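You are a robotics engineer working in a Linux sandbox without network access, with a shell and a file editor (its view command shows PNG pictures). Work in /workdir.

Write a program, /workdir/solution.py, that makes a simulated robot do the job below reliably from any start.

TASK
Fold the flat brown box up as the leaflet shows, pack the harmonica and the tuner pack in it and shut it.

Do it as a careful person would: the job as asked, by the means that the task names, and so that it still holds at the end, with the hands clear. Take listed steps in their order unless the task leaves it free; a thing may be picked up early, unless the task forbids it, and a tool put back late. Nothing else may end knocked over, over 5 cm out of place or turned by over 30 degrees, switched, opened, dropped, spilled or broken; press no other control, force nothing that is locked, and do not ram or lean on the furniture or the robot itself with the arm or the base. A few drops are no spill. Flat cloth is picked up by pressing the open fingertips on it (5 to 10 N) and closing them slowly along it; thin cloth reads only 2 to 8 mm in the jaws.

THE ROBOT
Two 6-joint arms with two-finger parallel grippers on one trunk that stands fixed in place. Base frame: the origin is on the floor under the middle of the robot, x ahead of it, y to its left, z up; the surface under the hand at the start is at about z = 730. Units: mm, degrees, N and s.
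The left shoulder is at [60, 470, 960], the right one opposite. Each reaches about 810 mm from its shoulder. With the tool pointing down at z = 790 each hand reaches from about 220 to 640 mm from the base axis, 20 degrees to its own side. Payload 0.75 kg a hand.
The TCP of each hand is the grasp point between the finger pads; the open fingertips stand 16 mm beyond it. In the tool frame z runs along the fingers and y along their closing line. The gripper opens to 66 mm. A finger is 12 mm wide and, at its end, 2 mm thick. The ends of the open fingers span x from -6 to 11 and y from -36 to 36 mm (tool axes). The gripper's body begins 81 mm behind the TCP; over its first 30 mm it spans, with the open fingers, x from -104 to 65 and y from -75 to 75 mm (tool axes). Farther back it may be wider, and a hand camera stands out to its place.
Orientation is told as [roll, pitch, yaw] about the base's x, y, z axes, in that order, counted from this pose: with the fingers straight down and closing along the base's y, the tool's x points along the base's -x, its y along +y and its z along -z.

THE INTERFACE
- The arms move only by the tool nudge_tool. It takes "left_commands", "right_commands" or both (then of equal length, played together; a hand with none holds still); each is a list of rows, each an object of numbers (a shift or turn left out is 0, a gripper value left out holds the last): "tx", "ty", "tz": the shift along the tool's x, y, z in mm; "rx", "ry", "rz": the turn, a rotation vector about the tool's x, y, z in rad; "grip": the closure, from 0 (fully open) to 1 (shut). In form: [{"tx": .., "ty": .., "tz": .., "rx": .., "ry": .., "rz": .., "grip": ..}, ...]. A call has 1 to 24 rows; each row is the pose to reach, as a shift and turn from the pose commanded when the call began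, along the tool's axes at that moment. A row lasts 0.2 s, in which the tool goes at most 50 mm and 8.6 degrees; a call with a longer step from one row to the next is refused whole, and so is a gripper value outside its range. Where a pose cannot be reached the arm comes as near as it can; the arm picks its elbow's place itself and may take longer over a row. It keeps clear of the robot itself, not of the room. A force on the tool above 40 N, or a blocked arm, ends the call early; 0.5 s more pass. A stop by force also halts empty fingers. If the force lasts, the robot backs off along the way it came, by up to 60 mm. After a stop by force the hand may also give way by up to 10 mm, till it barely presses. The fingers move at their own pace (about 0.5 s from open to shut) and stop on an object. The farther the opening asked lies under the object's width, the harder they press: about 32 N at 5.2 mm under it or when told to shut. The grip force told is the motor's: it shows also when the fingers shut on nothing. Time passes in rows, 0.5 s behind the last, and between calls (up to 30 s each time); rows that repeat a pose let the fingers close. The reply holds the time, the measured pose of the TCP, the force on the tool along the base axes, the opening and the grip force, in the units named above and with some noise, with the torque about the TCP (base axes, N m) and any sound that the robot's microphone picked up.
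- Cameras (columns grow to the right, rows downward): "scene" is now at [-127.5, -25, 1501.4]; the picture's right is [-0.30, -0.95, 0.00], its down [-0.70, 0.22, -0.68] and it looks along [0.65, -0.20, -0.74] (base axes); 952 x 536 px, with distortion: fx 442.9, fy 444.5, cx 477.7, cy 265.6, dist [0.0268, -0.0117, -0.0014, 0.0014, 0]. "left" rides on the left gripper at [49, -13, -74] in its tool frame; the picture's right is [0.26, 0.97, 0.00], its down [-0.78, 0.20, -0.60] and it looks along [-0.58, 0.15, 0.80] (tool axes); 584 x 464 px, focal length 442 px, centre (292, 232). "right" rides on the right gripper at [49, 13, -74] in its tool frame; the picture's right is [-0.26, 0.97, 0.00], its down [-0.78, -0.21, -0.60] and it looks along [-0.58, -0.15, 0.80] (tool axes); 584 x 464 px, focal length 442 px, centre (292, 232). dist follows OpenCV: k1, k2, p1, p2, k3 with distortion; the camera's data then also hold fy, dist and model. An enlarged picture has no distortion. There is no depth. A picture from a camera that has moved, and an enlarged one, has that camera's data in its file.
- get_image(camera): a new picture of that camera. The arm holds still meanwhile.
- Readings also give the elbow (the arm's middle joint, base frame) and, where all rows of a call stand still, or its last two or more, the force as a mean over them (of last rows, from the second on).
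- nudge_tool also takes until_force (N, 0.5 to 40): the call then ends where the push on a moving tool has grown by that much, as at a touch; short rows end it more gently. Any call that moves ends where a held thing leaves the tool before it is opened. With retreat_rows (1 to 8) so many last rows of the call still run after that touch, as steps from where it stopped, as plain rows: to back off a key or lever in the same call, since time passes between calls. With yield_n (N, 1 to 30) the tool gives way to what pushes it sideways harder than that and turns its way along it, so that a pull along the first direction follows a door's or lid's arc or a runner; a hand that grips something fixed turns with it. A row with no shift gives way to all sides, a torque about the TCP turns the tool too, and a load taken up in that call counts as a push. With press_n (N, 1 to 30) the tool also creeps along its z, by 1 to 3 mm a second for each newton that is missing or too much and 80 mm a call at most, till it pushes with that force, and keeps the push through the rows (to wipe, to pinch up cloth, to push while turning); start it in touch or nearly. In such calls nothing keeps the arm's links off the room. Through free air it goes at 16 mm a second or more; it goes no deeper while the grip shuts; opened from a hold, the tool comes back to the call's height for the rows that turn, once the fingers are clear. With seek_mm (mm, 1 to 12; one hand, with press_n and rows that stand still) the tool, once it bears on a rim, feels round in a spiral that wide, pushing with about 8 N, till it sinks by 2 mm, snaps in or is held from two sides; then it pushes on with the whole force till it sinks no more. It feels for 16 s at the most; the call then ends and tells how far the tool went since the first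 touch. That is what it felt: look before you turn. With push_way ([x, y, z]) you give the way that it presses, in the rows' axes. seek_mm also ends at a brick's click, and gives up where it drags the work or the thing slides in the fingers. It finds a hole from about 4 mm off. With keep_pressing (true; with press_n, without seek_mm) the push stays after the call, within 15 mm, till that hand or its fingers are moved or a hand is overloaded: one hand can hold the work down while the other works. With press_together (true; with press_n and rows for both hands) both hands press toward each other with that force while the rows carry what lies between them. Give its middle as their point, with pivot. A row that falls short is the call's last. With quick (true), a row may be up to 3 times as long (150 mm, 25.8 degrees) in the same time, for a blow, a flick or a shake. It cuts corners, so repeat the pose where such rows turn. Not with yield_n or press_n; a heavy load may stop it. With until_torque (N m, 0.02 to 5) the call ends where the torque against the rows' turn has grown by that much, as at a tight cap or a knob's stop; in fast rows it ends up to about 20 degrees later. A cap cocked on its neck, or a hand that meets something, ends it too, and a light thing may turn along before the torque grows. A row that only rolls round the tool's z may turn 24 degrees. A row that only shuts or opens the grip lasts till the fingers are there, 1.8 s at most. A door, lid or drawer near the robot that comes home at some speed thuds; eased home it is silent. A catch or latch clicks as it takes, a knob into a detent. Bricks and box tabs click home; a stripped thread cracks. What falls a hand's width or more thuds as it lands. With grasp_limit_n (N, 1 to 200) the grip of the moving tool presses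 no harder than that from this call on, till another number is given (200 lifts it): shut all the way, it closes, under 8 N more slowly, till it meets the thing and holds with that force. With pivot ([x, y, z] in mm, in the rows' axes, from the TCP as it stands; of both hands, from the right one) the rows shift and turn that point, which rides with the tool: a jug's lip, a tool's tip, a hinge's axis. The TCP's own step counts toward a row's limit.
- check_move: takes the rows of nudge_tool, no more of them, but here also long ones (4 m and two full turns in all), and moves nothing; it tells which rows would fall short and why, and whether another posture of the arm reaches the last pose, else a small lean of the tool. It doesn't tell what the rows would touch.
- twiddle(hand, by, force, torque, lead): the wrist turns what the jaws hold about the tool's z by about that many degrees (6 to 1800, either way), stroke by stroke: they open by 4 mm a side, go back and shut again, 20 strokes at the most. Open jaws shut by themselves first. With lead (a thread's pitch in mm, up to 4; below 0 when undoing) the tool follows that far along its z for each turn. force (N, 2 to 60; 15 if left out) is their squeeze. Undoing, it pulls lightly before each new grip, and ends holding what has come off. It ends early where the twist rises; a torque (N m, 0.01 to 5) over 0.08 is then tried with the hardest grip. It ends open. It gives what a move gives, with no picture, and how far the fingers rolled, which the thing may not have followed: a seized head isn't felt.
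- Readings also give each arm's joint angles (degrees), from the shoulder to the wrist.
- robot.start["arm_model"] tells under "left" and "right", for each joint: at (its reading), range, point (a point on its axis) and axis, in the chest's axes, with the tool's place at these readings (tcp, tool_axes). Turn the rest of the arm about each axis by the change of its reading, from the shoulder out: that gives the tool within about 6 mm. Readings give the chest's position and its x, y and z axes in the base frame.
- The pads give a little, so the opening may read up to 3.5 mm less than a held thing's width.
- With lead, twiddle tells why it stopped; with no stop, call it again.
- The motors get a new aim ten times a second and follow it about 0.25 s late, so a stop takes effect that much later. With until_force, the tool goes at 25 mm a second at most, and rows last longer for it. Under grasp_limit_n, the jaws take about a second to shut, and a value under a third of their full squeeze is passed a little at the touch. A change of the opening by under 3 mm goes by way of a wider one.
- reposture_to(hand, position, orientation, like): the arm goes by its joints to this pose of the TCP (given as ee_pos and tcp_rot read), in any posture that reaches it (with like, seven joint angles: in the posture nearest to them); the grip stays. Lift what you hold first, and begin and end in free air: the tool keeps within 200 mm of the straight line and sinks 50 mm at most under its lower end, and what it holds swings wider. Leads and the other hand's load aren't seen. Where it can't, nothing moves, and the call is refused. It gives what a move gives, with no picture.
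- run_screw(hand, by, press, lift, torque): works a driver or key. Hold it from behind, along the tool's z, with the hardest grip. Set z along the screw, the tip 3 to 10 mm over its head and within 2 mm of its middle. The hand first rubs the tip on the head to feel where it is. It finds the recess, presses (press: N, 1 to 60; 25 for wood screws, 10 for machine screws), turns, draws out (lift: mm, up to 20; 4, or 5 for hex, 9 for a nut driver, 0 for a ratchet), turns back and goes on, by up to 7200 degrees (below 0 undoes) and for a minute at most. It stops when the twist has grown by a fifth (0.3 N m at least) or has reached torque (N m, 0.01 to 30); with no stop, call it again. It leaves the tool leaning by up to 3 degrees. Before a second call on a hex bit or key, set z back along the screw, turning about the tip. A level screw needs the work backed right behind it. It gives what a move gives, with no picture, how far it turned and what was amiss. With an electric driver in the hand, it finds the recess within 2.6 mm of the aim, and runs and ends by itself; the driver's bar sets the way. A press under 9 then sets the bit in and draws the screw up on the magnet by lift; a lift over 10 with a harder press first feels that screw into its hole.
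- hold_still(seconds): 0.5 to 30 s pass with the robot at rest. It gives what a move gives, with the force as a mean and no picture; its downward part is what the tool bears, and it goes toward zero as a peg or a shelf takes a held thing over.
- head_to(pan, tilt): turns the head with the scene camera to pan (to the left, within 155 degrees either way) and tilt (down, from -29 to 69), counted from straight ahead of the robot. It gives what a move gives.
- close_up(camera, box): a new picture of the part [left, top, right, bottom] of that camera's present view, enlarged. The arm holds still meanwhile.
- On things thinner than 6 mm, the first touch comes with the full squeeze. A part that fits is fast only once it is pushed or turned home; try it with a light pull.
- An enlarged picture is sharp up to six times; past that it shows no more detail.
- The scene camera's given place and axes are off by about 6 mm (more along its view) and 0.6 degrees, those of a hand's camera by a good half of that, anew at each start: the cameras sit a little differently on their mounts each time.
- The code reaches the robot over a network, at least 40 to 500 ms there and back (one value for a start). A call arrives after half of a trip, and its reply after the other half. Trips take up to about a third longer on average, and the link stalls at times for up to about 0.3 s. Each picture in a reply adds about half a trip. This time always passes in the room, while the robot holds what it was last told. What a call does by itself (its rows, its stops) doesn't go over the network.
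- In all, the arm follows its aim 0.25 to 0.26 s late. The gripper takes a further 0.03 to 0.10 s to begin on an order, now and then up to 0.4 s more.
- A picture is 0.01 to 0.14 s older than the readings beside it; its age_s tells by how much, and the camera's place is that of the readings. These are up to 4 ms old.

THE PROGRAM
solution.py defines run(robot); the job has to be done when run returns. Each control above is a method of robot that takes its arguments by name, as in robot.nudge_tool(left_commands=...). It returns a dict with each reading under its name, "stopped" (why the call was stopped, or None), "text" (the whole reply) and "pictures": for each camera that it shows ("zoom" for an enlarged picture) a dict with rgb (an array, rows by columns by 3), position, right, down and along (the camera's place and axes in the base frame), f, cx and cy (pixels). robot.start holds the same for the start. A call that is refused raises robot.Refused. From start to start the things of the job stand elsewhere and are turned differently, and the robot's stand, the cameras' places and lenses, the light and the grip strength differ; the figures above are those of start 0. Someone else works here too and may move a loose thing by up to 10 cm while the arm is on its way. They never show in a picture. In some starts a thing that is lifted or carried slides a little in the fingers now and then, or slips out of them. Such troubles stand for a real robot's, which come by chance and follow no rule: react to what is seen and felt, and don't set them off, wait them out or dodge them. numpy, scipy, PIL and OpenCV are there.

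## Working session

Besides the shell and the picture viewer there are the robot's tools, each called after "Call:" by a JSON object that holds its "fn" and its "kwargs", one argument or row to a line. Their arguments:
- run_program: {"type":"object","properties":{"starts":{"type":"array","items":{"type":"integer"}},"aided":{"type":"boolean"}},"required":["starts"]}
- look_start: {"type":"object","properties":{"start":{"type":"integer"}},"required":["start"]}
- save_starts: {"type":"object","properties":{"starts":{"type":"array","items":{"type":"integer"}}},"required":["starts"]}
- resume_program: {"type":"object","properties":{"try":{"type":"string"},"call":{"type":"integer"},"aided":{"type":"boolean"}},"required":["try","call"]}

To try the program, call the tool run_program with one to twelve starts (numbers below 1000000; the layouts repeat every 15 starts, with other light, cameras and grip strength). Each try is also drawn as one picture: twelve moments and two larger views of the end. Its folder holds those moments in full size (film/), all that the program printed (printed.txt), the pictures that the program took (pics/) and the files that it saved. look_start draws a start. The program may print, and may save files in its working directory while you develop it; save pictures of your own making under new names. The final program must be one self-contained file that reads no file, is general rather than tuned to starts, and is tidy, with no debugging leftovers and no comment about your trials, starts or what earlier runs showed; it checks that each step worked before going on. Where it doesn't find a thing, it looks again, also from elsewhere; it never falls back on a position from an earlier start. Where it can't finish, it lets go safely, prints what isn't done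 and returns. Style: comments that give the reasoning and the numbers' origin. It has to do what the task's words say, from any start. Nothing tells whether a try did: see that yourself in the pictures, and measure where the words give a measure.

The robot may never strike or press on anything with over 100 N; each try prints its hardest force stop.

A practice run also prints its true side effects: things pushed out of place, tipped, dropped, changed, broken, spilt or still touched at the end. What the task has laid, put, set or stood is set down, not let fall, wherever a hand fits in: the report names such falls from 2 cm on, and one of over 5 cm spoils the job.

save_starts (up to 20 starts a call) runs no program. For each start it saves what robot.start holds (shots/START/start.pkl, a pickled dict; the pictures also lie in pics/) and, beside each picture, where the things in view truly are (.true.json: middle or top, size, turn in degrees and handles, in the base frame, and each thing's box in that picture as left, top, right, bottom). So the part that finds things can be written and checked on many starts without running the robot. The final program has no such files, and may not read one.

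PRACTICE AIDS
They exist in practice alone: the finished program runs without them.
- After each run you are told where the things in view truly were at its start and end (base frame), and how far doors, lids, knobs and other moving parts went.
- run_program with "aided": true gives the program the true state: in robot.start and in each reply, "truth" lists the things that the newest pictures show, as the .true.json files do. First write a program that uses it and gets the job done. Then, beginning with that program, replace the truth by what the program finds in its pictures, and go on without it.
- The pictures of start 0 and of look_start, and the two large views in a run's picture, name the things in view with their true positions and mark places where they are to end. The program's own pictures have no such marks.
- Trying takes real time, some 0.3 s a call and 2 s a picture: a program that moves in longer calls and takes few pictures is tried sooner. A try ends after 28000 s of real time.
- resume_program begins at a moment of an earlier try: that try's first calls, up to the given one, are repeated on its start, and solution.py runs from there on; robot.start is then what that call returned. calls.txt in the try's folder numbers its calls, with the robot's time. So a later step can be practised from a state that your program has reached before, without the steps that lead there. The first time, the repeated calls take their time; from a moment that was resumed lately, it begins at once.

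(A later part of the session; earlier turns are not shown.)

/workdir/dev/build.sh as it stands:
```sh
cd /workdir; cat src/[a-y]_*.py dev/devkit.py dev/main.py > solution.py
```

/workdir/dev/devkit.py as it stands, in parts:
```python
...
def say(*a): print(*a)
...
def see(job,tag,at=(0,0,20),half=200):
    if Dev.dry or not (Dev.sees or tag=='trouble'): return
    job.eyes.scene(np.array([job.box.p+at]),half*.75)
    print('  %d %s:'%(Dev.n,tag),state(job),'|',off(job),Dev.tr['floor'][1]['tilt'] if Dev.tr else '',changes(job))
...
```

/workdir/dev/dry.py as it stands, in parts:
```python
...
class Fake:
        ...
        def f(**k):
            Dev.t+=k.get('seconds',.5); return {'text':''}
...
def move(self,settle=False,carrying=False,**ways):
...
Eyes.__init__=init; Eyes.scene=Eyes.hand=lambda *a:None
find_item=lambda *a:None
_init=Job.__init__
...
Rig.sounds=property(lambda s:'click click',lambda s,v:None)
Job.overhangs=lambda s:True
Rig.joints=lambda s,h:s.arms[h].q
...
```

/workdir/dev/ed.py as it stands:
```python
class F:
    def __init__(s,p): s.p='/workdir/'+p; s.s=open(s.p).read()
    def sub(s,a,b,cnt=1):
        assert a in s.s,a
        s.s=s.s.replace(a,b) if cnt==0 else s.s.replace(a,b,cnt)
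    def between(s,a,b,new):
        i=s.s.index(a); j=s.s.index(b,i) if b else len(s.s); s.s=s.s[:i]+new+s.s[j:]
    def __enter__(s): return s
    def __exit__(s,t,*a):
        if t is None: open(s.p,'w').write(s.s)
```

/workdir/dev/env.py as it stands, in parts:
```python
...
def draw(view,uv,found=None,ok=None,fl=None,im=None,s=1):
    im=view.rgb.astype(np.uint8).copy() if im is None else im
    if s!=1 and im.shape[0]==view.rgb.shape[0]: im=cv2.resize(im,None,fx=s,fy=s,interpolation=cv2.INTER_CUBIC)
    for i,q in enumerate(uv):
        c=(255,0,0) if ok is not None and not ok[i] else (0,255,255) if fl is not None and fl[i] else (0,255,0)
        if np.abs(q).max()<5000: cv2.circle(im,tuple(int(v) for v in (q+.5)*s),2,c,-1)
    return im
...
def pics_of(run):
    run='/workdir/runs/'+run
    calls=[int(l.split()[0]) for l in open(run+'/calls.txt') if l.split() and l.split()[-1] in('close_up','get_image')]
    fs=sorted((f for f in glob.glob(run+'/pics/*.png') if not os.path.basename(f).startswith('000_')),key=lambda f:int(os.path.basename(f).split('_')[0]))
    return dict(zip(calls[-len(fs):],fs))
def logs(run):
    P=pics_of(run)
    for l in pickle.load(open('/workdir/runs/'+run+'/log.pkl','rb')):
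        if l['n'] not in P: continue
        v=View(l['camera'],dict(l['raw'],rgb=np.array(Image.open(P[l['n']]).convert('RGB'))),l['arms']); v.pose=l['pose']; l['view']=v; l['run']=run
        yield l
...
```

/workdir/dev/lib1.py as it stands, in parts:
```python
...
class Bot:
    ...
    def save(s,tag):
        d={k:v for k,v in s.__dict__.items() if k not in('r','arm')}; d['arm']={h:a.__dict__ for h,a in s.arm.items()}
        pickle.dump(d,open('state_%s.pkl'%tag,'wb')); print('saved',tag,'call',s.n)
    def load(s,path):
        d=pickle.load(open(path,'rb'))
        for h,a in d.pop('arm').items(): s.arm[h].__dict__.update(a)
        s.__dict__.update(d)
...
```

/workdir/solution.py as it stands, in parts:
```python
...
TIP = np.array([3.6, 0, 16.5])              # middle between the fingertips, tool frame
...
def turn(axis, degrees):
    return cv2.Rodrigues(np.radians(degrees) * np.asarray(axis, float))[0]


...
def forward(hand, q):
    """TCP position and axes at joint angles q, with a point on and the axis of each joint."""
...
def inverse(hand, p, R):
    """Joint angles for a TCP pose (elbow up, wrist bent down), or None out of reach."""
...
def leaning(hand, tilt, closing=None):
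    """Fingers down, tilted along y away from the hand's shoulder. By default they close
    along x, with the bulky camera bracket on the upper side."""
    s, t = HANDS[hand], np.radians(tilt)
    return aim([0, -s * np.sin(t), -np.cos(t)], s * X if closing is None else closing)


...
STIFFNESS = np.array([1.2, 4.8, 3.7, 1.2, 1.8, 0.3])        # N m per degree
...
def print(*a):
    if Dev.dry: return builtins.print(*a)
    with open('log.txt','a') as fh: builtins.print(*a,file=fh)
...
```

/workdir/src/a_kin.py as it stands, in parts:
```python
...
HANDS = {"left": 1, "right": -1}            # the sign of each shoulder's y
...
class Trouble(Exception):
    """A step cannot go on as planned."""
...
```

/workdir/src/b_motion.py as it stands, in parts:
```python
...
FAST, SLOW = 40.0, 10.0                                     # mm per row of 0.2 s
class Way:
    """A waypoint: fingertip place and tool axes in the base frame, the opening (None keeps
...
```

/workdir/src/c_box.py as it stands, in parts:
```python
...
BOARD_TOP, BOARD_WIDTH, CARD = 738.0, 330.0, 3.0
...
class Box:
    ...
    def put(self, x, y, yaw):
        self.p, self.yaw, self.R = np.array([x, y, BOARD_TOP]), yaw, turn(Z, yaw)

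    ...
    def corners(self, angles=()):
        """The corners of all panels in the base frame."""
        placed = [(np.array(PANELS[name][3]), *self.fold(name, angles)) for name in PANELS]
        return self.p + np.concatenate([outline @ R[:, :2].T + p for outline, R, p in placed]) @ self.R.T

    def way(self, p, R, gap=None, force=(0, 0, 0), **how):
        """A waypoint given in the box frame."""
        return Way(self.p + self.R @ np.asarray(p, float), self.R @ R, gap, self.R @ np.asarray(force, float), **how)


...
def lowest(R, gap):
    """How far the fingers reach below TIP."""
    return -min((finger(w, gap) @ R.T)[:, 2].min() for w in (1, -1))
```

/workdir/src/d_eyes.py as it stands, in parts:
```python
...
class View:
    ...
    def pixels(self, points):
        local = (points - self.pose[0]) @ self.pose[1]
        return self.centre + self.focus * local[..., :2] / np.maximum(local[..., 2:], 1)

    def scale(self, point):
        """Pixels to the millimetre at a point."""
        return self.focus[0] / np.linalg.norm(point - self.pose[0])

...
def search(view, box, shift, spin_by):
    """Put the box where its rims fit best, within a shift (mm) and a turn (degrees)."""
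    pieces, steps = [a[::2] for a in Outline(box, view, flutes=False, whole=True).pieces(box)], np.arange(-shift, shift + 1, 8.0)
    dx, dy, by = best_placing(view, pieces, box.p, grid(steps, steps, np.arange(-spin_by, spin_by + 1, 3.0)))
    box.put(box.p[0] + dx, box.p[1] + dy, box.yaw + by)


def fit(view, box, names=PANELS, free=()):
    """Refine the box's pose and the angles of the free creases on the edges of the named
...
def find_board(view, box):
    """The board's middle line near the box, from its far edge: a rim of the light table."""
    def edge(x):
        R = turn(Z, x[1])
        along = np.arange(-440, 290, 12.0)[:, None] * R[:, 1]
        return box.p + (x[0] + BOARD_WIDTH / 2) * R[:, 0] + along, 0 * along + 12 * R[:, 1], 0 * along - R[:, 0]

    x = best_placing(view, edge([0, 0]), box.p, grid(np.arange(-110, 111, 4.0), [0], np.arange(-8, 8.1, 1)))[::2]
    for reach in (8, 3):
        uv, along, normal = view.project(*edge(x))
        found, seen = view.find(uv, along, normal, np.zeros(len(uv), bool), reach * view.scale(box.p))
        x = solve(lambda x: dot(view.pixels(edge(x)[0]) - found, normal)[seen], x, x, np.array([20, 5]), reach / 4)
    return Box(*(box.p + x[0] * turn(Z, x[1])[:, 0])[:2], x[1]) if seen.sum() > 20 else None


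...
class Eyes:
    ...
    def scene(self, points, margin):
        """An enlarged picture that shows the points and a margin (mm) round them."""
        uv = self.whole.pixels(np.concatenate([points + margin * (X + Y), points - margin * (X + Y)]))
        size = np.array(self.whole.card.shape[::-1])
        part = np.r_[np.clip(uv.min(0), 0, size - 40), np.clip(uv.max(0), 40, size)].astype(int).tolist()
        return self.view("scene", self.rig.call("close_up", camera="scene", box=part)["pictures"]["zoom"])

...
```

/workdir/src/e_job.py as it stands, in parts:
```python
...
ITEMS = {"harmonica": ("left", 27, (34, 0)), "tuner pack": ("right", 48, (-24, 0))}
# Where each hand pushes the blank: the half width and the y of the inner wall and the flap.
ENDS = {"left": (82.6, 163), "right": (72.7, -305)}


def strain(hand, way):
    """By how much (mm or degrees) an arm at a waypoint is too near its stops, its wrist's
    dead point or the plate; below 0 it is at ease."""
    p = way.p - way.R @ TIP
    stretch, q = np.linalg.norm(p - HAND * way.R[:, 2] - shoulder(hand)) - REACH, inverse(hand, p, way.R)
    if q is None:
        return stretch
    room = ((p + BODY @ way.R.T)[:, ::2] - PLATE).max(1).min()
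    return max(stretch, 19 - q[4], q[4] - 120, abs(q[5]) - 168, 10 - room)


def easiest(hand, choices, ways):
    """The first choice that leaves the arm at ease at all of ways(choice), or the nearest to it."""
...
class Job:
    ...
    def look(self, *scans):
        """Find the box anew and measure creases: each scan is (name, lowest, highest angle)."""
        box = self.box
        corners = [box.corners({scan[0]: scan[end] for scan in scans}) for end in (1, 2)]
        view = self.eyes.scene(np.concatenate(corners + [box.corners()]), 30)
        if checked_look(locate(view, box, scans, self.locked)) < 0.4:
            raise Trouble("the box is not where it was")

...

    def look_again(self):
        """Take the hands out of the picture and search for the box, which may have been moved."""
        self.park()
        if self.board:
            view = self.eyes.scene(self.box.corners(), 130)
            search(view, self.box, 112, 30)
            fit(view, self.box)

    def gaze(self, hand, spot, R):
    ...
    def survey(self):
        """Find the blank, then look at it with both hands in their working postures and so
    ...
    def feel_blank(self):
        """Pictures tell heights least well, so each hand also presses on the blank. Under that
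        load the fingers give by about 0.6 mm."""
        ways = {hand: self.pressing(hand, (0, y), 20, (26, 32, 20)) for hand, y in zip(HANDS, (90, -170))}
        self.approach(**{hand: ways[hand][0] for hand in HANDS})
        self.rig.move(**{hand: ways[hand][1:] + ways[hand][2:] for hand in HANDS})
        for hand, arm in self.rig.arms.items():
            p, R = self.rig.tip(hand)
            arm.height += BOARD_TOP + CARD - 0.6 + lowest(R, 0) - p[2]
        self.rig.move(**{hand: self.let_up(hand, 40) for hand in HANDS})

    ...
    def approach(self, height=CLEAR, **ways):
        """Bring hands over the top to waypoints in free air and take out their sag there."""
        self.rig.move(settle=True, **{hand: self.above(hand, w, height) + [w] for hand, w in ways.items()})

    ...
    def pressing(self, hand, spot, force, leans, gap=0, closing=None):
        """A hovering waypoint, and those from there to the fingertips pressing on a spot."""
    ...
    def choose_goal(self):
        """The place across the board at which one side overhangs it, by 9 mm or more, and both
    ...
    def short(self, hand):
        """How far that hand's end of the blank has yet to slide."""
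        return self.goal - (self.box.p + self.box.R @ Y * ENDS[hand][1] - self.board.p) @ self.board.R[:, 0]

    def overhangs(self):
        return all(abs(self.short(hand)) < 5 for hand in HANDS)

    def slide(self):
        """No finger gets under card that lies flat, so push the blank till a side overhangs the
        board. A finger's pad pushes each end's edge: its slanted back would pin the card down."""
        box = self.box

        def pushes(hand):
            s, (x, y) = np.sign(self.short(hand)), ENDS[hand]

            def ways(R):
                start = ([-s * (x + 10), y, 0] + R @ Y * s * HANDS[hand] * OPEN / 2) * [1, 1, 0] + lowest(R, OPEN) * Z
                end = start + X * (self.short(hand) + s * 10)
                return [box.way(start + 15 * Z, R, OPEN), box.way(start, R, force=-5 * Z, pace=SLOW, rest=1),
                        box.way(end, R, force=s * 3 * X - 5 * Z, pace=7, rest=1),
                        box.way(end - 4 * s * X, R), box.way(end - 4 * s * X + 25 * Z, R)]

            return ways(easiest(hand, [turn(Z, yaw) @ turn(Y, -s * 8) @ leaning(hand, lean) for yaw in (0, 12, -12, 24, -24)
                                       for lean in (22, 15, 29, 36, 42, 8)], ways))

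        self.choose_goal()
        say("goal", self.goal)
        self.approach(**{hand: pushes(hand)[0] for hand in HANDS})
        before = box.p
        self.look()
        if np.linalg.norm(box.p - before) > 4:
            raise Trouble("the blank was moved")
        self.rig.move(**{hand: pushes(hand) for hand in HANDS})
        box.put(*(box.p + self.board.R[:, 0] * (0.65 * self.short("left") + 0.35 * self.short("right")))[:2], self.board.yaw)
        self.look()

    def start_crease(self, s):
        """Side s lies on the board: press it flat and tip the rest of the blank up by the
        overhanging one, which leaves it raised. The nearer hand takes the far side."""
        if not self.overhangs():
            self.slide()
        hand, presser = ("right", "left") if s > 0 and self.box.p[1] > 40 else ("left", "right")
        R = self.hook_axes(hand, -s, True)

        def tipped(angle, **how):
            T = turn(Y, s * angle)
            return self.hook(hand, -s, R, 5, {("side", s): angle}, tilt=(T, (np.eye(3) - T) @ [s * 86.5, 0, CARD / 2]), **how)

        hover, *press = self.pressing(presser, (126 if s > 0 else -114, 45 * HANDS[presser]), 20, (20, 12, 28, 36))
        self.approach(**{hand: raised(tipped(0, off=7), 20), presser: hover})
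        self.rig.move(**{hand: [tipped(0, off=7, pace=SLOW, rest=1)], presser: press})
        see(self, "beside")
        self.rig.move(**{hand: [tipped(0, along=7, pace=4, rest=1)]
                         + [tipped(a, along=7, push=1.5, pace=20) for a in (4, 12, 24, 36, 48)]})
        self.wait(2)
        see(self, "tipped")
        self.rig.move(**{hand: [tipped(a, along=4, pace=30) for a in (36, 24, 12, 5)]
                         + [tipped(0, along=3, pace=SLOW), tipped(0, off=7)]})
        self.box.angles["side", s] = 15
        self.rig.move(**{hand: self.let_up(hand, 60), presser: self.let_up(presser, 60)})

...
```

```bash
cd /workdir && grep -il drag runs/*/solution.py dev/e?.py | head; cat > /tmp/t.py <<'EOF'
exec(open('/workdir/dev/env.py').read())
def C(hand,p,R):
    q=inverse(hand,p-R@TIP,R)
    if q is None: return None
    pp,RR,pts,ax=forward(hand,q); J=np.cross(ax,pp+RR@TIP-pts)
    return J.T@np.diag(np.radians(1)/STIFFNESS/1000)@J
for hand,p in (('left',(330,256)),('right',(340,-214)),('left',(245,127)),('right',(255,-341)),('left',(540,130)),('right',(530,-340))):
    print(hand,p)
    for lean in (8,22,42):
        o=[]
        for roll in (-25,-8,0,8,25):
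            c=C(hand,np.array([*p,738.]),turn(Y,roll)@leaning(hand,lean))
            if c is None: o.append('--'); continue
            # sliding along +x with y free
            o.append('roll %d: %.2f (zz %.2f xx %.2f)'%(roll,c[2,0]/c[2,2],c[2,2],c[0,0]))
        print('  lean',lean,'; '.join(o))
EOF
python3 /tmp/t.py; grep -h -i -B1 -A3 "slid\|drag" runs/00[3-9]_start0/printed.txt | cut -c1-160 | head -30
```

```text
left (330, 256)
  lean 8 roll -25: 0.96 (zz 0.62 xx 1.60); roll -8: 1.01 (zz 0.60 xx 1.78); roll 0: 0.97 (zz 0.57 xx 1.91); roll 8: 0.85 (zz 0.55 xx 1.95); roll 25: 0.49 (zz 0.57 xx 1.88)
  lean 22 roll -25: 0.96 (zz 0.70 xx 1.66); roll -8: 0.93 (zz 0.58 xx 1.88); roll 0: 0.93 (zz 0.56 xx 2.05); roll 8: 0.84 (zz 0.55 xx 2.08); roll 25: 0.53 (zz 0.58 xx 1.98)
  lean 42 roll -25: 0.83 (zz 0.70 xx 1.99); roll -8: 0.78 (zz 0.63 xx 1.99); roll 0: 0.73 (zz 0.61 xx 2.04); roll 8: 0.66 (zz 0.60 xx 2.08); roll 25: 0.49 (zz 0.62 xx 2.06)
right (340, -214)
  lean 8 roll -25: 0.75 (zz 0.72 xx 1.66); roll -8: 0.84 (zz 0.72 xx 1.90); roll 0: 0.82 (zz 0.69 xx 2.05); roll 8: 0.73 (zz 0.67 xx 2.11); roll 25: 0.45 (zz 0.69 xx 2.06)
  lean 22 roll -25: 0.83 (zz 0.84 xx 1.80); roll -8: 0.84 (zz 0.71 xx 2.14); roll 0: 0.83 (zz 0.69 xx 2.24); roll 8: 0.75 (zz 0.68 xx 2.26); roll 25: 0.51 (zz 0.70 xx 2.17)
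  lean 42 roll -25: 0.75 (zz 0.85 xx 2.10); roll -8: 0.71 (zz 0.77 xx 2.15); roll 0: 0.68 (zz 0.74 xx 2.21); roll 8: 0.63 (zz 0.73 xx 2.27); roll 25: 0.51 (zz 0.74 xx 2.26)
left (245, 127)
  lean 8 roll -25: 0.39 (zz 0.73 xx 2.03); roll -8: 0.48 (zz 0.75 xx 2.08); roll 0: 0.53 (zz 0.74 xx 2.28); roll 8: 0.50 (zz 0.72 xx 2.44); roll 25: 0.32 (zz 0.72 xx 2.53)
  lean 22 roll -25: 0.53 (zz 0.84 xx 2.20); roll -8: 0.60 (zz 0.77 xx 2.47); roll 0: 0.60 (zz 0.75 xx 2.56); roll 8: 0.56 (zz 0.73 xx 2.62); roll 25: 0.39 (zz 0.73 xx 2.64)
  lean 42 roll -25: 0.47 (zz 0.95 xx 2.28); roll -8: 0.50 (zz 0.89 xx 2.36); roll 0: 0.49 (zz 0.85 xx 2.45); roll 8: 0.47 (zz 0.82 xx 2.57); roll 25: 0.41 (zz 0.78 xx 2.71)
right (255, -341)
  lean 8 roll -25: 1.43 (zz 0.32 xx 1.26); roll -8: 1.67 (zz 0.27 xx 1.68); roll 0: 1.55 (zz 0.25 xx 1.76); roll 8: 1.23 (zz 0.24 xx 1.79); roll 25: 0.34 (zz 0.28 xx 1.69)
  lean 22 roll -25: 1.33 (zz 0.34 xx 1.59); roll -8: 1.36 (zz 0.28 xx 1.54); roll 0: 1.18 (zz 0.26 xx 1.69); roll 8: 0.94 (zz 0.25 xx 1.81); roll 25: 0.26 (zz 0.30 xx 1.77)
  lean 42 roll -25: 0.42 (zz 0.37 xx 1.70); roll -8: 0.55 (zz 0.32 xx 1.73); roll 0: 0.44 (zz 0.32 xx 1.72); roll 8: 0.29 (zz 0.33 xx 1.74); roll 25: 0.01 (zz 0.37 xx 1.73)
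left (540, 130)
  lean 8 roll -25: 0.52 (zz 1.82 xx 2.42); roll -8: 0.50 (zz 1.72 xx 2.63); roll 0: 0.45 (zz 1.68 xx 2.63); roll 8: 0.38 (zz 1.65 xx 2.55); --
  lean 22 roll -25: 0.58 (zz 1.88 xx 2.65); roll -8: 0.53 (zz 1.76 xx 2.72); roll 0: 0.49 (zz 1.73 xx 2.70); roll 8: 0.42 (zz 1.71 xx 2.64); --
  lean 42 roll -25: 0.49 (zz 1.81 xx 2.63); roll -8: 0.51 (zz 1.77 xx 2.77); roll 0: 0.48 (zz 1.77 xx 2.76); roll 8: 0.45 (zz 1.78 xx 2.71); roll 25: 0.35 (zz 1.83 xx 2.52)
right (530, -340)
  lean 8 roll -25: 0.85 (zz 1.29 xx 1.62); roll -8: 0.79 (zz 1.18 xx 1.64); roll 0: 0.73 (zz 1.14 xx 1.60); roll 8: 0.64 (zz 1.12 xx 1.52); roll 25: 0.43 (zz 1.13 xx 1.23)
  lean 22 roll -25: 0.77 (zz 1.20 xx 1.46); roll -8: 0.77 (zz 1.17 xx 1.65); roll 0: 0.71 (zz 1.15 xx 1.62); roll 8: 0.64 (zz 1.14 xx 1.55); roll 25: 0.45 (zz 1.17 xx 1.28)
  lean 42 roll -25: 0.68 (zz 1.22 xx 1.50); roll -8: 0.66 (zz 1.19 xx 1.57); roll 0: 0.63 (zz 1.19 xx 1.57); roll 8: 0.58 (zz 1.20 xx 1.52); roll 25: 0.47 (zz 1.24 xx 1.34)
```

```bash
cd /workdir && python3 - <<'EOF'
import json,glob
for k in (0,5,13):
    d=json.load(open('shots/%d/pics/000_scene.true.json'%k)); d=d if isinstance(d,list) else d.get('things',d)
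    for t in d:
        if t['name'] in('black work board','flat brown box','box leaflet'): print({a:b for a,b in t.items() if a!='box'})
EOF
cat > /tmp/t.py <<'EOF'
exec(open('/workdir/dev/env.py').read())
P=pics_of('040_start15'); S=pickle.load(open('/workdir/runs/040_start15/survey.pkl','rb'))
l=list(logs('040_start15'))[3]; v=l['view']
st=pickle.load(open('/workdir/runs/040_start15/state_1.pkl','rb')); B=st['job']['board']
ims=[]
im=v.rgb.astype(np.uint8).copy(); s=2
im=cv2.resize(im,None,fx=s,fy=s,interpolation=cv2.INTER_CUBIC)
for x,z in((165,0),(-165,0),(-165,-8)):
    uv=v.pixels(B['p']+np.array([[x,y,z] for y in range(-450,400,15)])@B['R'].T)
    im=draw(v,uv,im=im,s=s)
h,w=im.shape[:2]
Image.fromarray(im[:,w//2-100:]).save('/workdir/pics/m.png'); print(im.shape,v.scale(B['p']))
EOF
python3 /tmp/t.py
```

```text
{'name': 'flat brown box', 'centre': [451.0, -34.0, 739.0], 'size': [173.0, 163.0, 3.0], 'yaw': -180.0, 'tilt': 0, 'foot_top_z': [738.0, 741.0]}
{'name': 'black work board', 'centre': [452.0, -112.0, 734.0], 'size': [860.0, 330.0, 8.0], 'yaw': -90.0, 'tilt': 0, 'foot_top_z': [730.0, 738.0]}
{'name': 'flat brown box', 'centre': [336.0, -36.0, 739.0], 'size': [173.0, 163.0, 3.0], 'yaw': -179.0, 'tilt': 0, 'foot_top_z': [738.0, 741.0]}
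{'name': 'black work board', 'centre': [338.0, -113.0, 734.0], 'size': [860.0, 330.0, 8.0], 'yaw': -89.0, 'tilt': 0, 'foot_top_z': [730.0, 738.0]}
{'name': 'flat brown box', 'centre': [499.0, 19.0, 739.0], 'size': [173.0, 163.0, 3.0], 'yaw': 180.0, 'tilt': 0, 'foot_top_z': [738.0, 741.0]}
{'name': 'black work board', 'centre': [498.0, -59.0, 734.0], 'size': [860.0, 330.0, 8.0], 'yaw': -90.0, 'tilt': 0, 'foot_top_z': [730.0, 738.0]}
(1074, 1904, 3) 1.5055623193229795
```

View /workdir/pics/m.png

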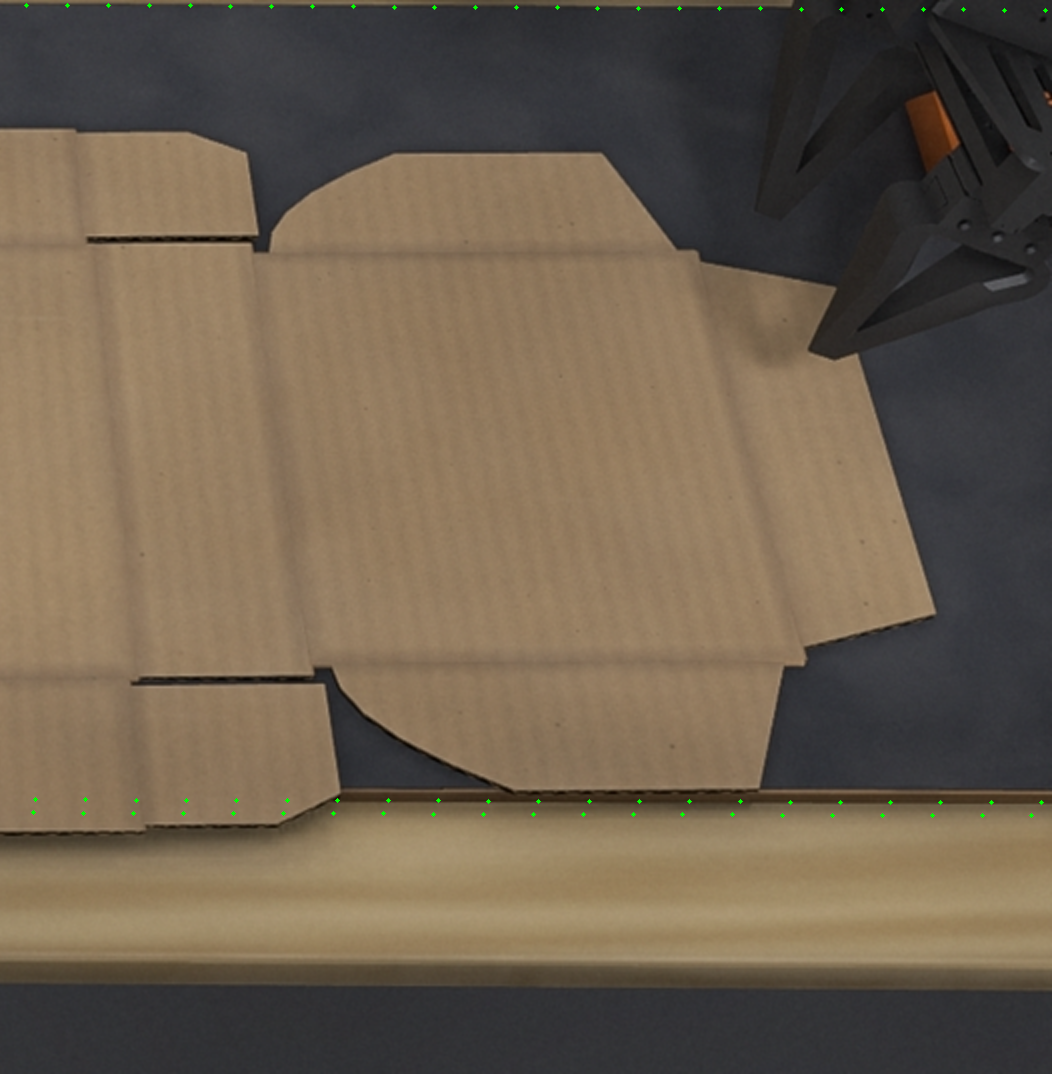

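```bash
cd /workdir && cat > /tmp/e.py <<'EOF'
exec(open('/workdir/dev/ed.py').read())
with F('src/d_eyes.py') as f:
    f.sub('''from its far edge: a rim of the light table."""''','''from its far edge: a rim of the light table, which
    shows 3 mm within the board's width."""''')
    f.sub("(x[0] + BOARD_WIDTH / 2) * R[:, 0]","(x[0] + BOARD_WIDTH / 2 - 3) * R[:, 0]")
with F('src/e_job.py') as f:
    f.between("# Where each hand pushes the blank","\n\n\ndef strain",'''ENDS = {"left": 105, "right": -200}     # the y at which each hand presses on the flat blank''')
    f.sub("ways = {hand: self.pressing(hand, (0, y), 20, (26, 32, 20)) for hand, y in zip(HANDS, (90, -170))}","ways = {hand: self.pressing(hand, (0, ENDS[hand]), 20, (26, 32, 20)) for hand in HANDS}")
    f.sub("Y * ENDS[hand][1]","Y * ENDS[hand]")
    f.between("    def slide(self):","    def start_crease",'''    def slide(self):
        """No finger gets under card that lies flat, so drag the blank by both ends till a side
        overhangs the board. The fingertips hold better on card than card does on the board."""
        def drag(hand):
            hover, near, press = self.pressing(hand, (0, ENDS[hand]), 9, (26, 32, 20))
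            there = press.p + self.short(hand) * self.board.R[:, 0]
            friction = 3 * np.sign(self.short(hand)) * X
            return [hover, near, press, Way(there, press.R, force=press.force + friction, pace=8, rest=1),
                    Way(there, press.R, force=press.force / 2, rest=1), Way(there + Z, press.R, rest=1), Way(there + 25 * Z, press.R)]

        self.choose_goal()
        say("goal", self.goal)
        self.approach(25, **{hand: drag(hand)[0] for hand in HANDS})
        for _ in range(3):
            self.look()
            if self.overhangs():
                return
            self.rig.move(**{hand: drag(hand) for hand in HANDS})
            shift = 0.65 * self.short("left") + 0.35 * self.short("right")
            self.box.put(*(self.box.p + shift * self.board.R[:, 0])[:2], self.board.yaw)
            self.find_box(24, 6)

''')
    f.sub('''            view = self.eyes.scene(self.box.corners(), 130)
            search(view, self.box, 112, 30)
            fit(view, self.box)
''','''            self.find_box(112, 30)
''')
    f.sub('''    def look_again(self):''','''    def find_box(self, shift, spin_by):
        """Search for the box within a shift (mm) and a turn (degrees) of where it should be."""
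        view = self.eyes.scene(self.box.corners(), shift + 20)
        search(view, self.box, shift, spin_by)
        fit(view, self.box)

    def look_again(self):''')
EOF
python3 /tmp/e.py; echo "Dev.stop=5" > dev/main.py; sh dev/build.sh; export OMP_NUM_THREADS=1; sed -i 's/^find_item=lambda/search=fit=find_item=lambda/' dev/dry.py; python3 dev/dry.py 5,13 1
```

```text
goal 35
The box is folded, packed and shut.
layout 5 time 338
goal -75
TROUBLE 3 a place is out of the left hand's reach
layout 13 time 18
```

Call:
{"fn": "run_program", "kwargs": {
  "starts": [20,25],
  "aided": true
}}

```text
start 20: the program ran to its end; ended at 104 s after 62 calls; force stops 1, the hardest at 40 N; side effects: none; picture: runs/041_start20/film.png
truly, at the start (base frame, mm): flat brown box middle [336.0, -36.0, 739.0], turned -179.0 degrees; harmonica middle [275.0, 256.0, 748.0], turned 76.0 degrees; flat brown box inside top [336.0, -37.0, 741.0], turned -179.0 degrees; tuner pack middle [362.0, -480.0, 749.0], turned 94.0 degrees; flat brown box front wall middle [334.0, 73.0, 739.0], turned to -0.0 degrees (shut 90.0, open 0.0); flat brown box wall top middle [333.0, 102.0, 739.0], turned to -0.0 degrees (shut 90.0, open 0.0); flat brown box inner wall middle [332.0, 132.0, 739.0], turned to -0.0 degrees (shut 90.0, open 0.0); flat brown box left front ear middle [447.0, 74.0, 739.0], turned to -0.0 degrees (shut 90.0, open 0.0); flat brown box right front ear middle [221.0, 69.0, 739.0], turned to -0.0 degrees (shut 90.0, open 0.0); flat brown box left side middle [450.0, -33.0, 739.0], turned to -0.0 degrees (shut 90.0, open 0.0); flat brown box left lid wing middle [444.0, -248.0, 739.0], turned to 0.0 degrees (shut 90.0, open 0.0); flat brown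 box lid middle [341.0, -247.0, 739.0], turned to 0.0 degrees (shut 90.0, open 0.0); flat brown box lid flap middle [344.0, -345.0, 739.0], turned to 0.0 degrees (shut 90.0, open 0.0); flat brown box right side middle [223.0, -38.0, 739.0], turned to -0.0 degrees (shut 90.0, open 0.0); black work board middle [338.0, -113.0, 734.0], turned -89.0 degrees; flat brown box back wall middle [339.0, -144.0, 739.0], turned to -0.0 degrees (shut 90.0, open 0.0)
truly, at the end (base frame, mm): flat brown box middle [353.0, -31.0, 740.0], turned -179.0 degrees; harmonica middle [275.0, 256.0, 748.0], turned 76.0 degrees; flat brown box inside top [353.0, -32.0, 741.0], turned -179.0 degrees; tuner pack middle [362.0, -480.0, 749.0], turned 94.0 degrees; flat brown box wall top middle [351.0, 108.0, 740.0], turned to 0.5 degrees (shut 90.0, open 0.0); flat brown box front wall middle [351.0, 78.0, 740.0], turned to 0.0 degrees (shut 90.0, open 0.0); flat brown box inner wall middle [350.0, 137.0, 740.0], turned to -0.0 degrees (shut 90.0, open 0.0); flat brown box lid middle [356.0, -242.0, 739.0], turned to 0.0 degrees (shut 90.0, open 0.0); flat brown box left front ear middle [464.0, 79.0, 740.0], turned to 0.1 degrees (shut 90.0, open 0.0); flat brown box left lid wing middle [458.0, -244.0, 740.0], turned to 0.4 degrees (shut 90.0, open 0.0); flat brown box back wall middle [354.0, -139.0, 740.0], turned to -0.0 degrees (shut 90.0, open 0.0); flat brown box left back ear middle [467.0, -136.0, 740.0], turned to 0.0 degrees (shut 90.0, open 0.0); black work board middle [339.0, -113.0, 734.0], turned -89.0 degrees; flat brown box left side middle [466.0, -29.0, 740.0], turned to 0.0 degrees (shut 90.0, open 0.0); flat brown box lid flap middle [357.0, -340.0, 740.0], turned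 to 0.1 degrees (shut 90.0, open 0.0); flat brown box right lid wing middle [253.0, -247.0, 740.0], turned to 0.3 degrees (shut 90.0, open 0.0)
truly, parts that move: flat brown box front wall turns from 90 (shut) to 0 (open) degrees: -0 at the start, -0.1 to -0 on the way, 0 at the end; flat brown box wall top turns from 90 (shut) to 0 (open) degrees: -0 at the start, -0 to 0.5 on the way, 0.5 at the end; flat brown box inner wall turns from 90 (shut) to 0 (open) degrees: -0 at the start, -0 to -0 on the way, -0 at the end; flat brown box left front ear turns from 90 (shut) to 0 (open) degrees: -0 at the start, -0 to 0.1 on the way, 0.1 at the end; flat brown box right front ear turns from 90 (shut) to 0 (open) degrees: -0 at the start, -0 to 0.1 on the way, 0.1 at the end; flat brown box left side turns from 90 (shut) to 0 (open) degrees: -0 at the start, -0 to -0 on the way, 0 at the end; flat brown box left lid wing turns from 90 (shut) to 0 (open) degrees: 0 at the start, 0 to 0.4 on the way, 0.4 at the end; flat brown box lid turns from 90 (shut) to 0 (open) degrees: 0 at the start, 0 to 0.1 on the way, 0 at the end

start 25: the program ran to its end; ended at 95 s after 68 calls; force stops 0; side effects: none; picture: runs/041_start25/film.png
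truly, at the start (base frame, mm): flat brown box middle [421.0, 91.0, 739.0], turned -180.0 degrees; harmonica middle [455.0, 367.0, 748.0], turned 4.0 degrees; flat brown box inside top [421.0, 89.0, 741.0], turned -180.0 degrees; tuner pack middle [430.0, -360.0, 749.0], turned 117.0 degrees; flat brown box lid middle [422.0, -121.0, 739.0], turned to 0.0 degrees (shut 90.0, open 0.0); flat brown box right lid wing middle [319.0, -124.0, 739.0], turned to 0.0 degrees (shut 90.0, open 0.0); flat brown box lid flap middle [422.0, -219.0, 739.0], turned to 0.0 degrees (shut 90.0, open 0.0); flat brown box back wall middle [421.0, -18.0, 739.0], turned to -0.0 degrees (shut 90.0, open 0.0); flat brown box left lid wing middle [524.0, -124.0, 739.0], turned to 0.0 degrees (shut 90.0, open 0.0); flat brown box right back ear middle [308.0, -17.0, 739.0], turned to 0.0 degrees (shut 90.0, open 0.0); black work board middle [421.0, 13.0, 734.0], turned -90.0 degrees; flat brown box left back ear middle [534.0, -17.0, 739.0], turned to 0.0 degrees (shut 90.0, open 0.0); flat brown box right front ear middle [308.0, 198.0, 739.0], turned to -0.0 degrees (shut 90.0, open 0.0); flat brown box wall top middle [421.0, 229.0, 739.0], turned to -0.0 degrees (shut 90.0, open 0.0); flat brown box right side middle [308.0, 90.0, 739.0], turned to -0.0 degrees (shut 90.0, open 0.0); flat brown box inner wall middle [421.0, 258.0, 739.0], turned to -0.0 degrees (shut 90.0, open 0.0)
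truly, at the end (base frame, mm): flat brown box middle [444.0, 92.0, 740.0], turned 180.0 degrees; harmonica middle [455.0, 367.0, 748.0], turned 4.0 degrees; flat brown box inside top [444.0, 90.0, 741.0], turned 180.0 degrees; tuner pack middle [430.0, -360.0, 749.0], turned 117.0 degrees; flat brown box wall top middle [445.0, 230.0, 740.0], turned to 0.8 degrees (shut 90.0, open 0.0); flat brown box front wall middle [445.0, 200.0, 740.0], turned to -0.0 degrees (shut 90.0, open 0.0); flat brown box lid middle [443.0, -119.0, 739.0], turned to 0.0 degrees (shut 90.0, open 0.0); flat brown box inner wall middle [445.0, 259.0, 740.0], turned to 0.0 degrees (shut 90.0, open 0.0); flat brown box back wall middle [444.0, -16.0, 740.0], turned to -0.0 degrees (shut 90.0, open 0.0); flat brown box left lid wing middle [546.0, -123.0, 740.0], turned to 0.3 degrees (shut 90.0, open 0.0); flat brown box left front ear middle [558.0, 199.0, 740.0], turned to 0.1 degrees (shut 90.0, open 0.0); black work board middle [422.0, 13.0, 734.0], turned -90.0 degrees; flat brown box left back ear middle [557.0, -16.0, 740.0], turned to -0.0 degrees (shut 90.0, open 0.0); flat brown box right lid wing middle [341.0, -122.0, 740.0], turned to 0.3 degrees (shut 90.0, open 0.0); flat brown box right front ear middle [332.0, 200.0, 740.0], turned to 0.1 degrees (shut 90.0, open 0.0); flat brown box lid flap middle [443.0, -218.0, 740.0], turned to 0.1 degrees (shut 90.0, open 0.0)
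truly, parts that move: flat brown box lid turns from 90 (shut) to 0 (open) degrees: 0 at the start, 0 to 0.2 on the way, 0 at the end; flat brown box right lid wing turns from 90 (shut) to 0 (open) degrees: 0 at the start, 0 to 0.3 on the way, 0.3 at the end; flat brown box lid flap turns from 90 (shut) to 0 (open) degrees: 0 at the start, 0 to 0.1 on the way, 0.1 at the end; flat brown box back wall turns from 90 (shut) to 0 (open) degrees: -0 at the start, -0.2 to -0 on the way, -0 at the end; flat brown box left lid wing turns from 90 (shut) to 0 (open) degrees: 0 at the start, 0 to 0.3 on the way, 0.3 at the end; flat brown box right back ear turns from 90 (shut) to 0 (open) degrees: 0 at the start, 0 to 0 on the way, -0 at the end; flat brown box left back ear turns from 90 (shut) to 0 (open) degrees: 0 at the start, 0 to 0 on the way, -0 at the end; flat brown box right front ear turns from 90 (shut) to 0 (open) degrees: -0 at the start, -0 to 0.1 on the way, 0.1 at the end
```

```bash
cd /workdir && cut -c1-150 runs/041_start20/log.txt | head -30;  cut -c1-150 runs/041_start25/log.txt | head -24; sed -n 18,30p runs/041_start25/calls.txt
```

```text
== 0 find the blank: call 2 t 1
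blank 0.47
agreed 0.95
calibrated: gauge [-2.  -1.8  0.2] heights [1.  0.3] board (np.float64(0.4), np.float64(0.0))
== 1 slide it to the board's edge: call 20 t 32
goal 35
 22 look 0.84 moved [ 0.2 -0.1] err [ 0.2 -0.1 -0. ]  |  
 25 look 0.83 moved [-0.  0.] err [-0.4 -0.3  0.1]  |  
 28 look 0.82 moved [0. 0.] err [ 0. -0. -0.]  |  
FAILED
FAILED
goal 35
 34 look 0.79 moved [0.1 0.1] err [-0.1 -0.6 -0. ]  |  
STOP 35 stopped in row 10 (right hand): the force on the tool passed its limit at 40 N (the readings are from after the stop); the commanded pose is n
Trouble: stopped in row 10 (right hand): the force on the tool passed its limit at 40 N (the readings are from after the stop); the commanded pose is 
  36 trouble: L[8 100  6] e[0 0 0] F[4 -4 2] g0 R[12 -196  6] e[0 0 0] F[1 1 -1] g0 | [-1.1 -0.6 -0.1] 0 
FAILED
goal 35
 40 look 0.79 moved [0.1 0.1] err [ 0.3 -0.5  0. ]  |  
 43 look 0.74 moved [ 0. -0.] err [-0.3 -0.6  0. ]  |  
 46 look 0.71 moved [0.1 0. ] err [-0.1 -0.4 -0. ]  |  
FAILED
FAILED
goal 35
 52 look 0.71 moved [0.1 0. ] err [-0.3 -0.2 -0. ]  |  
 55 look 0.69 moved [0. 0.] err [-0.7 -0.2  0.1]  |  
 58 look 0.70 moved [0.1 0. ] err [-0.6 -0.4  0.1]  |  
FAILED
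FAILED
Not done: slide it to the board's edge; start a side's crease; fold the near side up; fold the far side up.
== 0 find the blank: call 2 t 1
blank 0.35
agreed 0.98
calibrated: gauge [-2.2  2.4  0.5] heights [0.9 1.2] board (np.float64(0.1), np.float64(0.0))
== 1 slide it to the board's edge: call 20 t 27
goal 35
 22 look 0.56 moved [0.1 0.2] err [ 0.1  0.2 -0. ]  |  
 25 look 0.56 moved [0. 0.] err [-0.1  0.1  0. ]  |  
 28 look 0.53 moved [0.1 0. ] err [-0.4  0.2  0.1]  |  
FAILED
FAILED
goal 35
 34 look 0.56 moved [-0.1  0. ] err [-0.3  0.7 -0. ]  |  
 37 look 0.58 moved [-0.  0.] err [-0.1  0.7  0. ]  |  
 40 look 0.52 moved [-0.   0.1] err [-0.   0.7  0.1]  |  
FAILED
FAILED
goal 35
 46 look 0.52 moved [-0.1  0.1] err [-0.5  0.9  0.1]  |  
 49 look 0.59 moved [-0.   0.1] err [-0.2  1.1 -0.1]  |  
 52 look 0.51 moved [-0.1  0.1] err [-0.6  1.2  0. ]  |  
FAILED
FAILED
goal 35
18 23.5 s nudge_tool
19 25.5 s nudge_tool
20 27.2 s nudge_tool
21 28.6 s nudge_tool
22 28.7 s close_up
23 32.7 s nudge_tool
24 32.8 s close_up
25 33.0 s close_up
26 36.8 s nudge_tool
27 36.9 s close_up
28 37.1 s close_up
29 41.0 s nudge_tool
30 41.0 s close_up
```

```bash
cd /workdir && cat > /tmp/e.py <<'EOF'
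exec(open('/workdir/dev/ed.py').read())
with F('src/e_job.py') as f:
    f.between('ENDS = {"left": 105',"\n\n\ndef strain",'''# Where each hand pushes the blank: the half width and the y of the inner wall and the flap.
ENDS = {"left": (82.6, 163), "right": (72.7, -305)}''')
    f.sub("ways = {hand: self.pressing(hand, (0, ENDS[hand]), 20, (26, 32, 20)) for hand in HANDS}","ways = {hand: self.pressing(hand, (0, y), 20, (26, 32, 20)) for hand, y in zip(HANDS, (100, -180))}")
    f.sub("Y * ENDS[hand] -","Y * ENDS[hand][1] -")
    f.between("    def slide(self):","    def start_crease",'''    def slide(self):
        """No finger gets under card that lies flat, so push the blank by both ends till a side
        overhangs the board. The fingertips trail on the board, and most when they go away from
        the robot: their friction would otherwise bend the soft arm down till they jam."""
        box = self.box

        def pushes(hand):
            s, (x, y) = np.sign(self.short(hand)), ENDS[hand]

            def ways(R):
                start = np.array([-s * (x + 15), y, lowest(R, 0)])
                end = start + X * (self.short(hand) + s * 10)
                return [box.way(start + 15 * Z, R, 0), box.way(start, R, force=-4 * Z, pace=SLOW, rest=1),
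                        box.way(end, R, force=s * 3 * X - 4 * Z, pace=6), box.way(end + Z / 2, R, rest=1),
                        box.way(end - 5 * s * X + 3 * Z, R), box.way(end - 5 * s * X + 25 * Z, R)]

            return ways(easiest(hand, [turn(Y, trail) @ leaning(hand, lean) for trail in ((28, 24, 20) if s > 0 else (-10, -18, -26, 0))
                                       for lean in (28, 36, 20, 44)], ways))

        self.choose_goal()
        say("goal", self.goal)
        for _ in range(3):
            self.approach(25, **{hand: pushes(hand)[0] for hand in HANDS if abs(self.short(hand)) > 1.5})
            before = box.p
            self.look()
            if np.linalg.norm(box.p - before) > 4:
                raise Trouble("the blank was moved")
            self.rig.move(**{hand: pushes(hand) for hand in HANDS if abs(self.short(hand)) > 2.5})
            see(self, "slid")
            shift = 0.65 * self.short("left") + 0.35 * self.short("right")
            box.put(*(box.p + shift * self.board.R[:, 0])[:2], self.board.yaw)
            self.find_box(24, 6)
            say("short", [round(self.short(hand), 1) for hand in HANDS])
            if self.overhangs():
                return

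''')
    f.sub('''        return all(abs(self.short(hand)) < 5 for hand in HANDS)''','''        return all(abs(self.short(hand)) < limit for hand, limit in zip(HANDS, (4, 9)))''')
with F('dev/dry.py') as f:
    f.sub("Job.overhangs=lambda s:True","")
EOF
python3 /tmp/e.py; sh dev/build.sh; export OMP_NUM_THREADS=1; python3 dev/dry.py 5,13,6 1 | grep -v "^The" & python3 dev/dry.py 7,8,10 1 | grep -v "^The"; wait
```

```text
goal 35
short [np.float64(-0.0), np.float64(-0.0)]
layout 5 time 340
goal -75
short [np.float64(0.0), np.float64(0.0)]
layout 13 time 336
   1: R/finger/tuner 4
goal -55
short [np.float64(0.0), np.float64(0.0)]
layout 6 time 340
goal 35
short [np.float64(0.0), np.float64(0.0)]
layout 7 time 337
goal 35
short [np.float64(-0.0), np.float64(-0.0)]
layout 8 time 334
goal 35
short [np.float64(0.0), np.float64(0.0)]
layout 10 time 342
```

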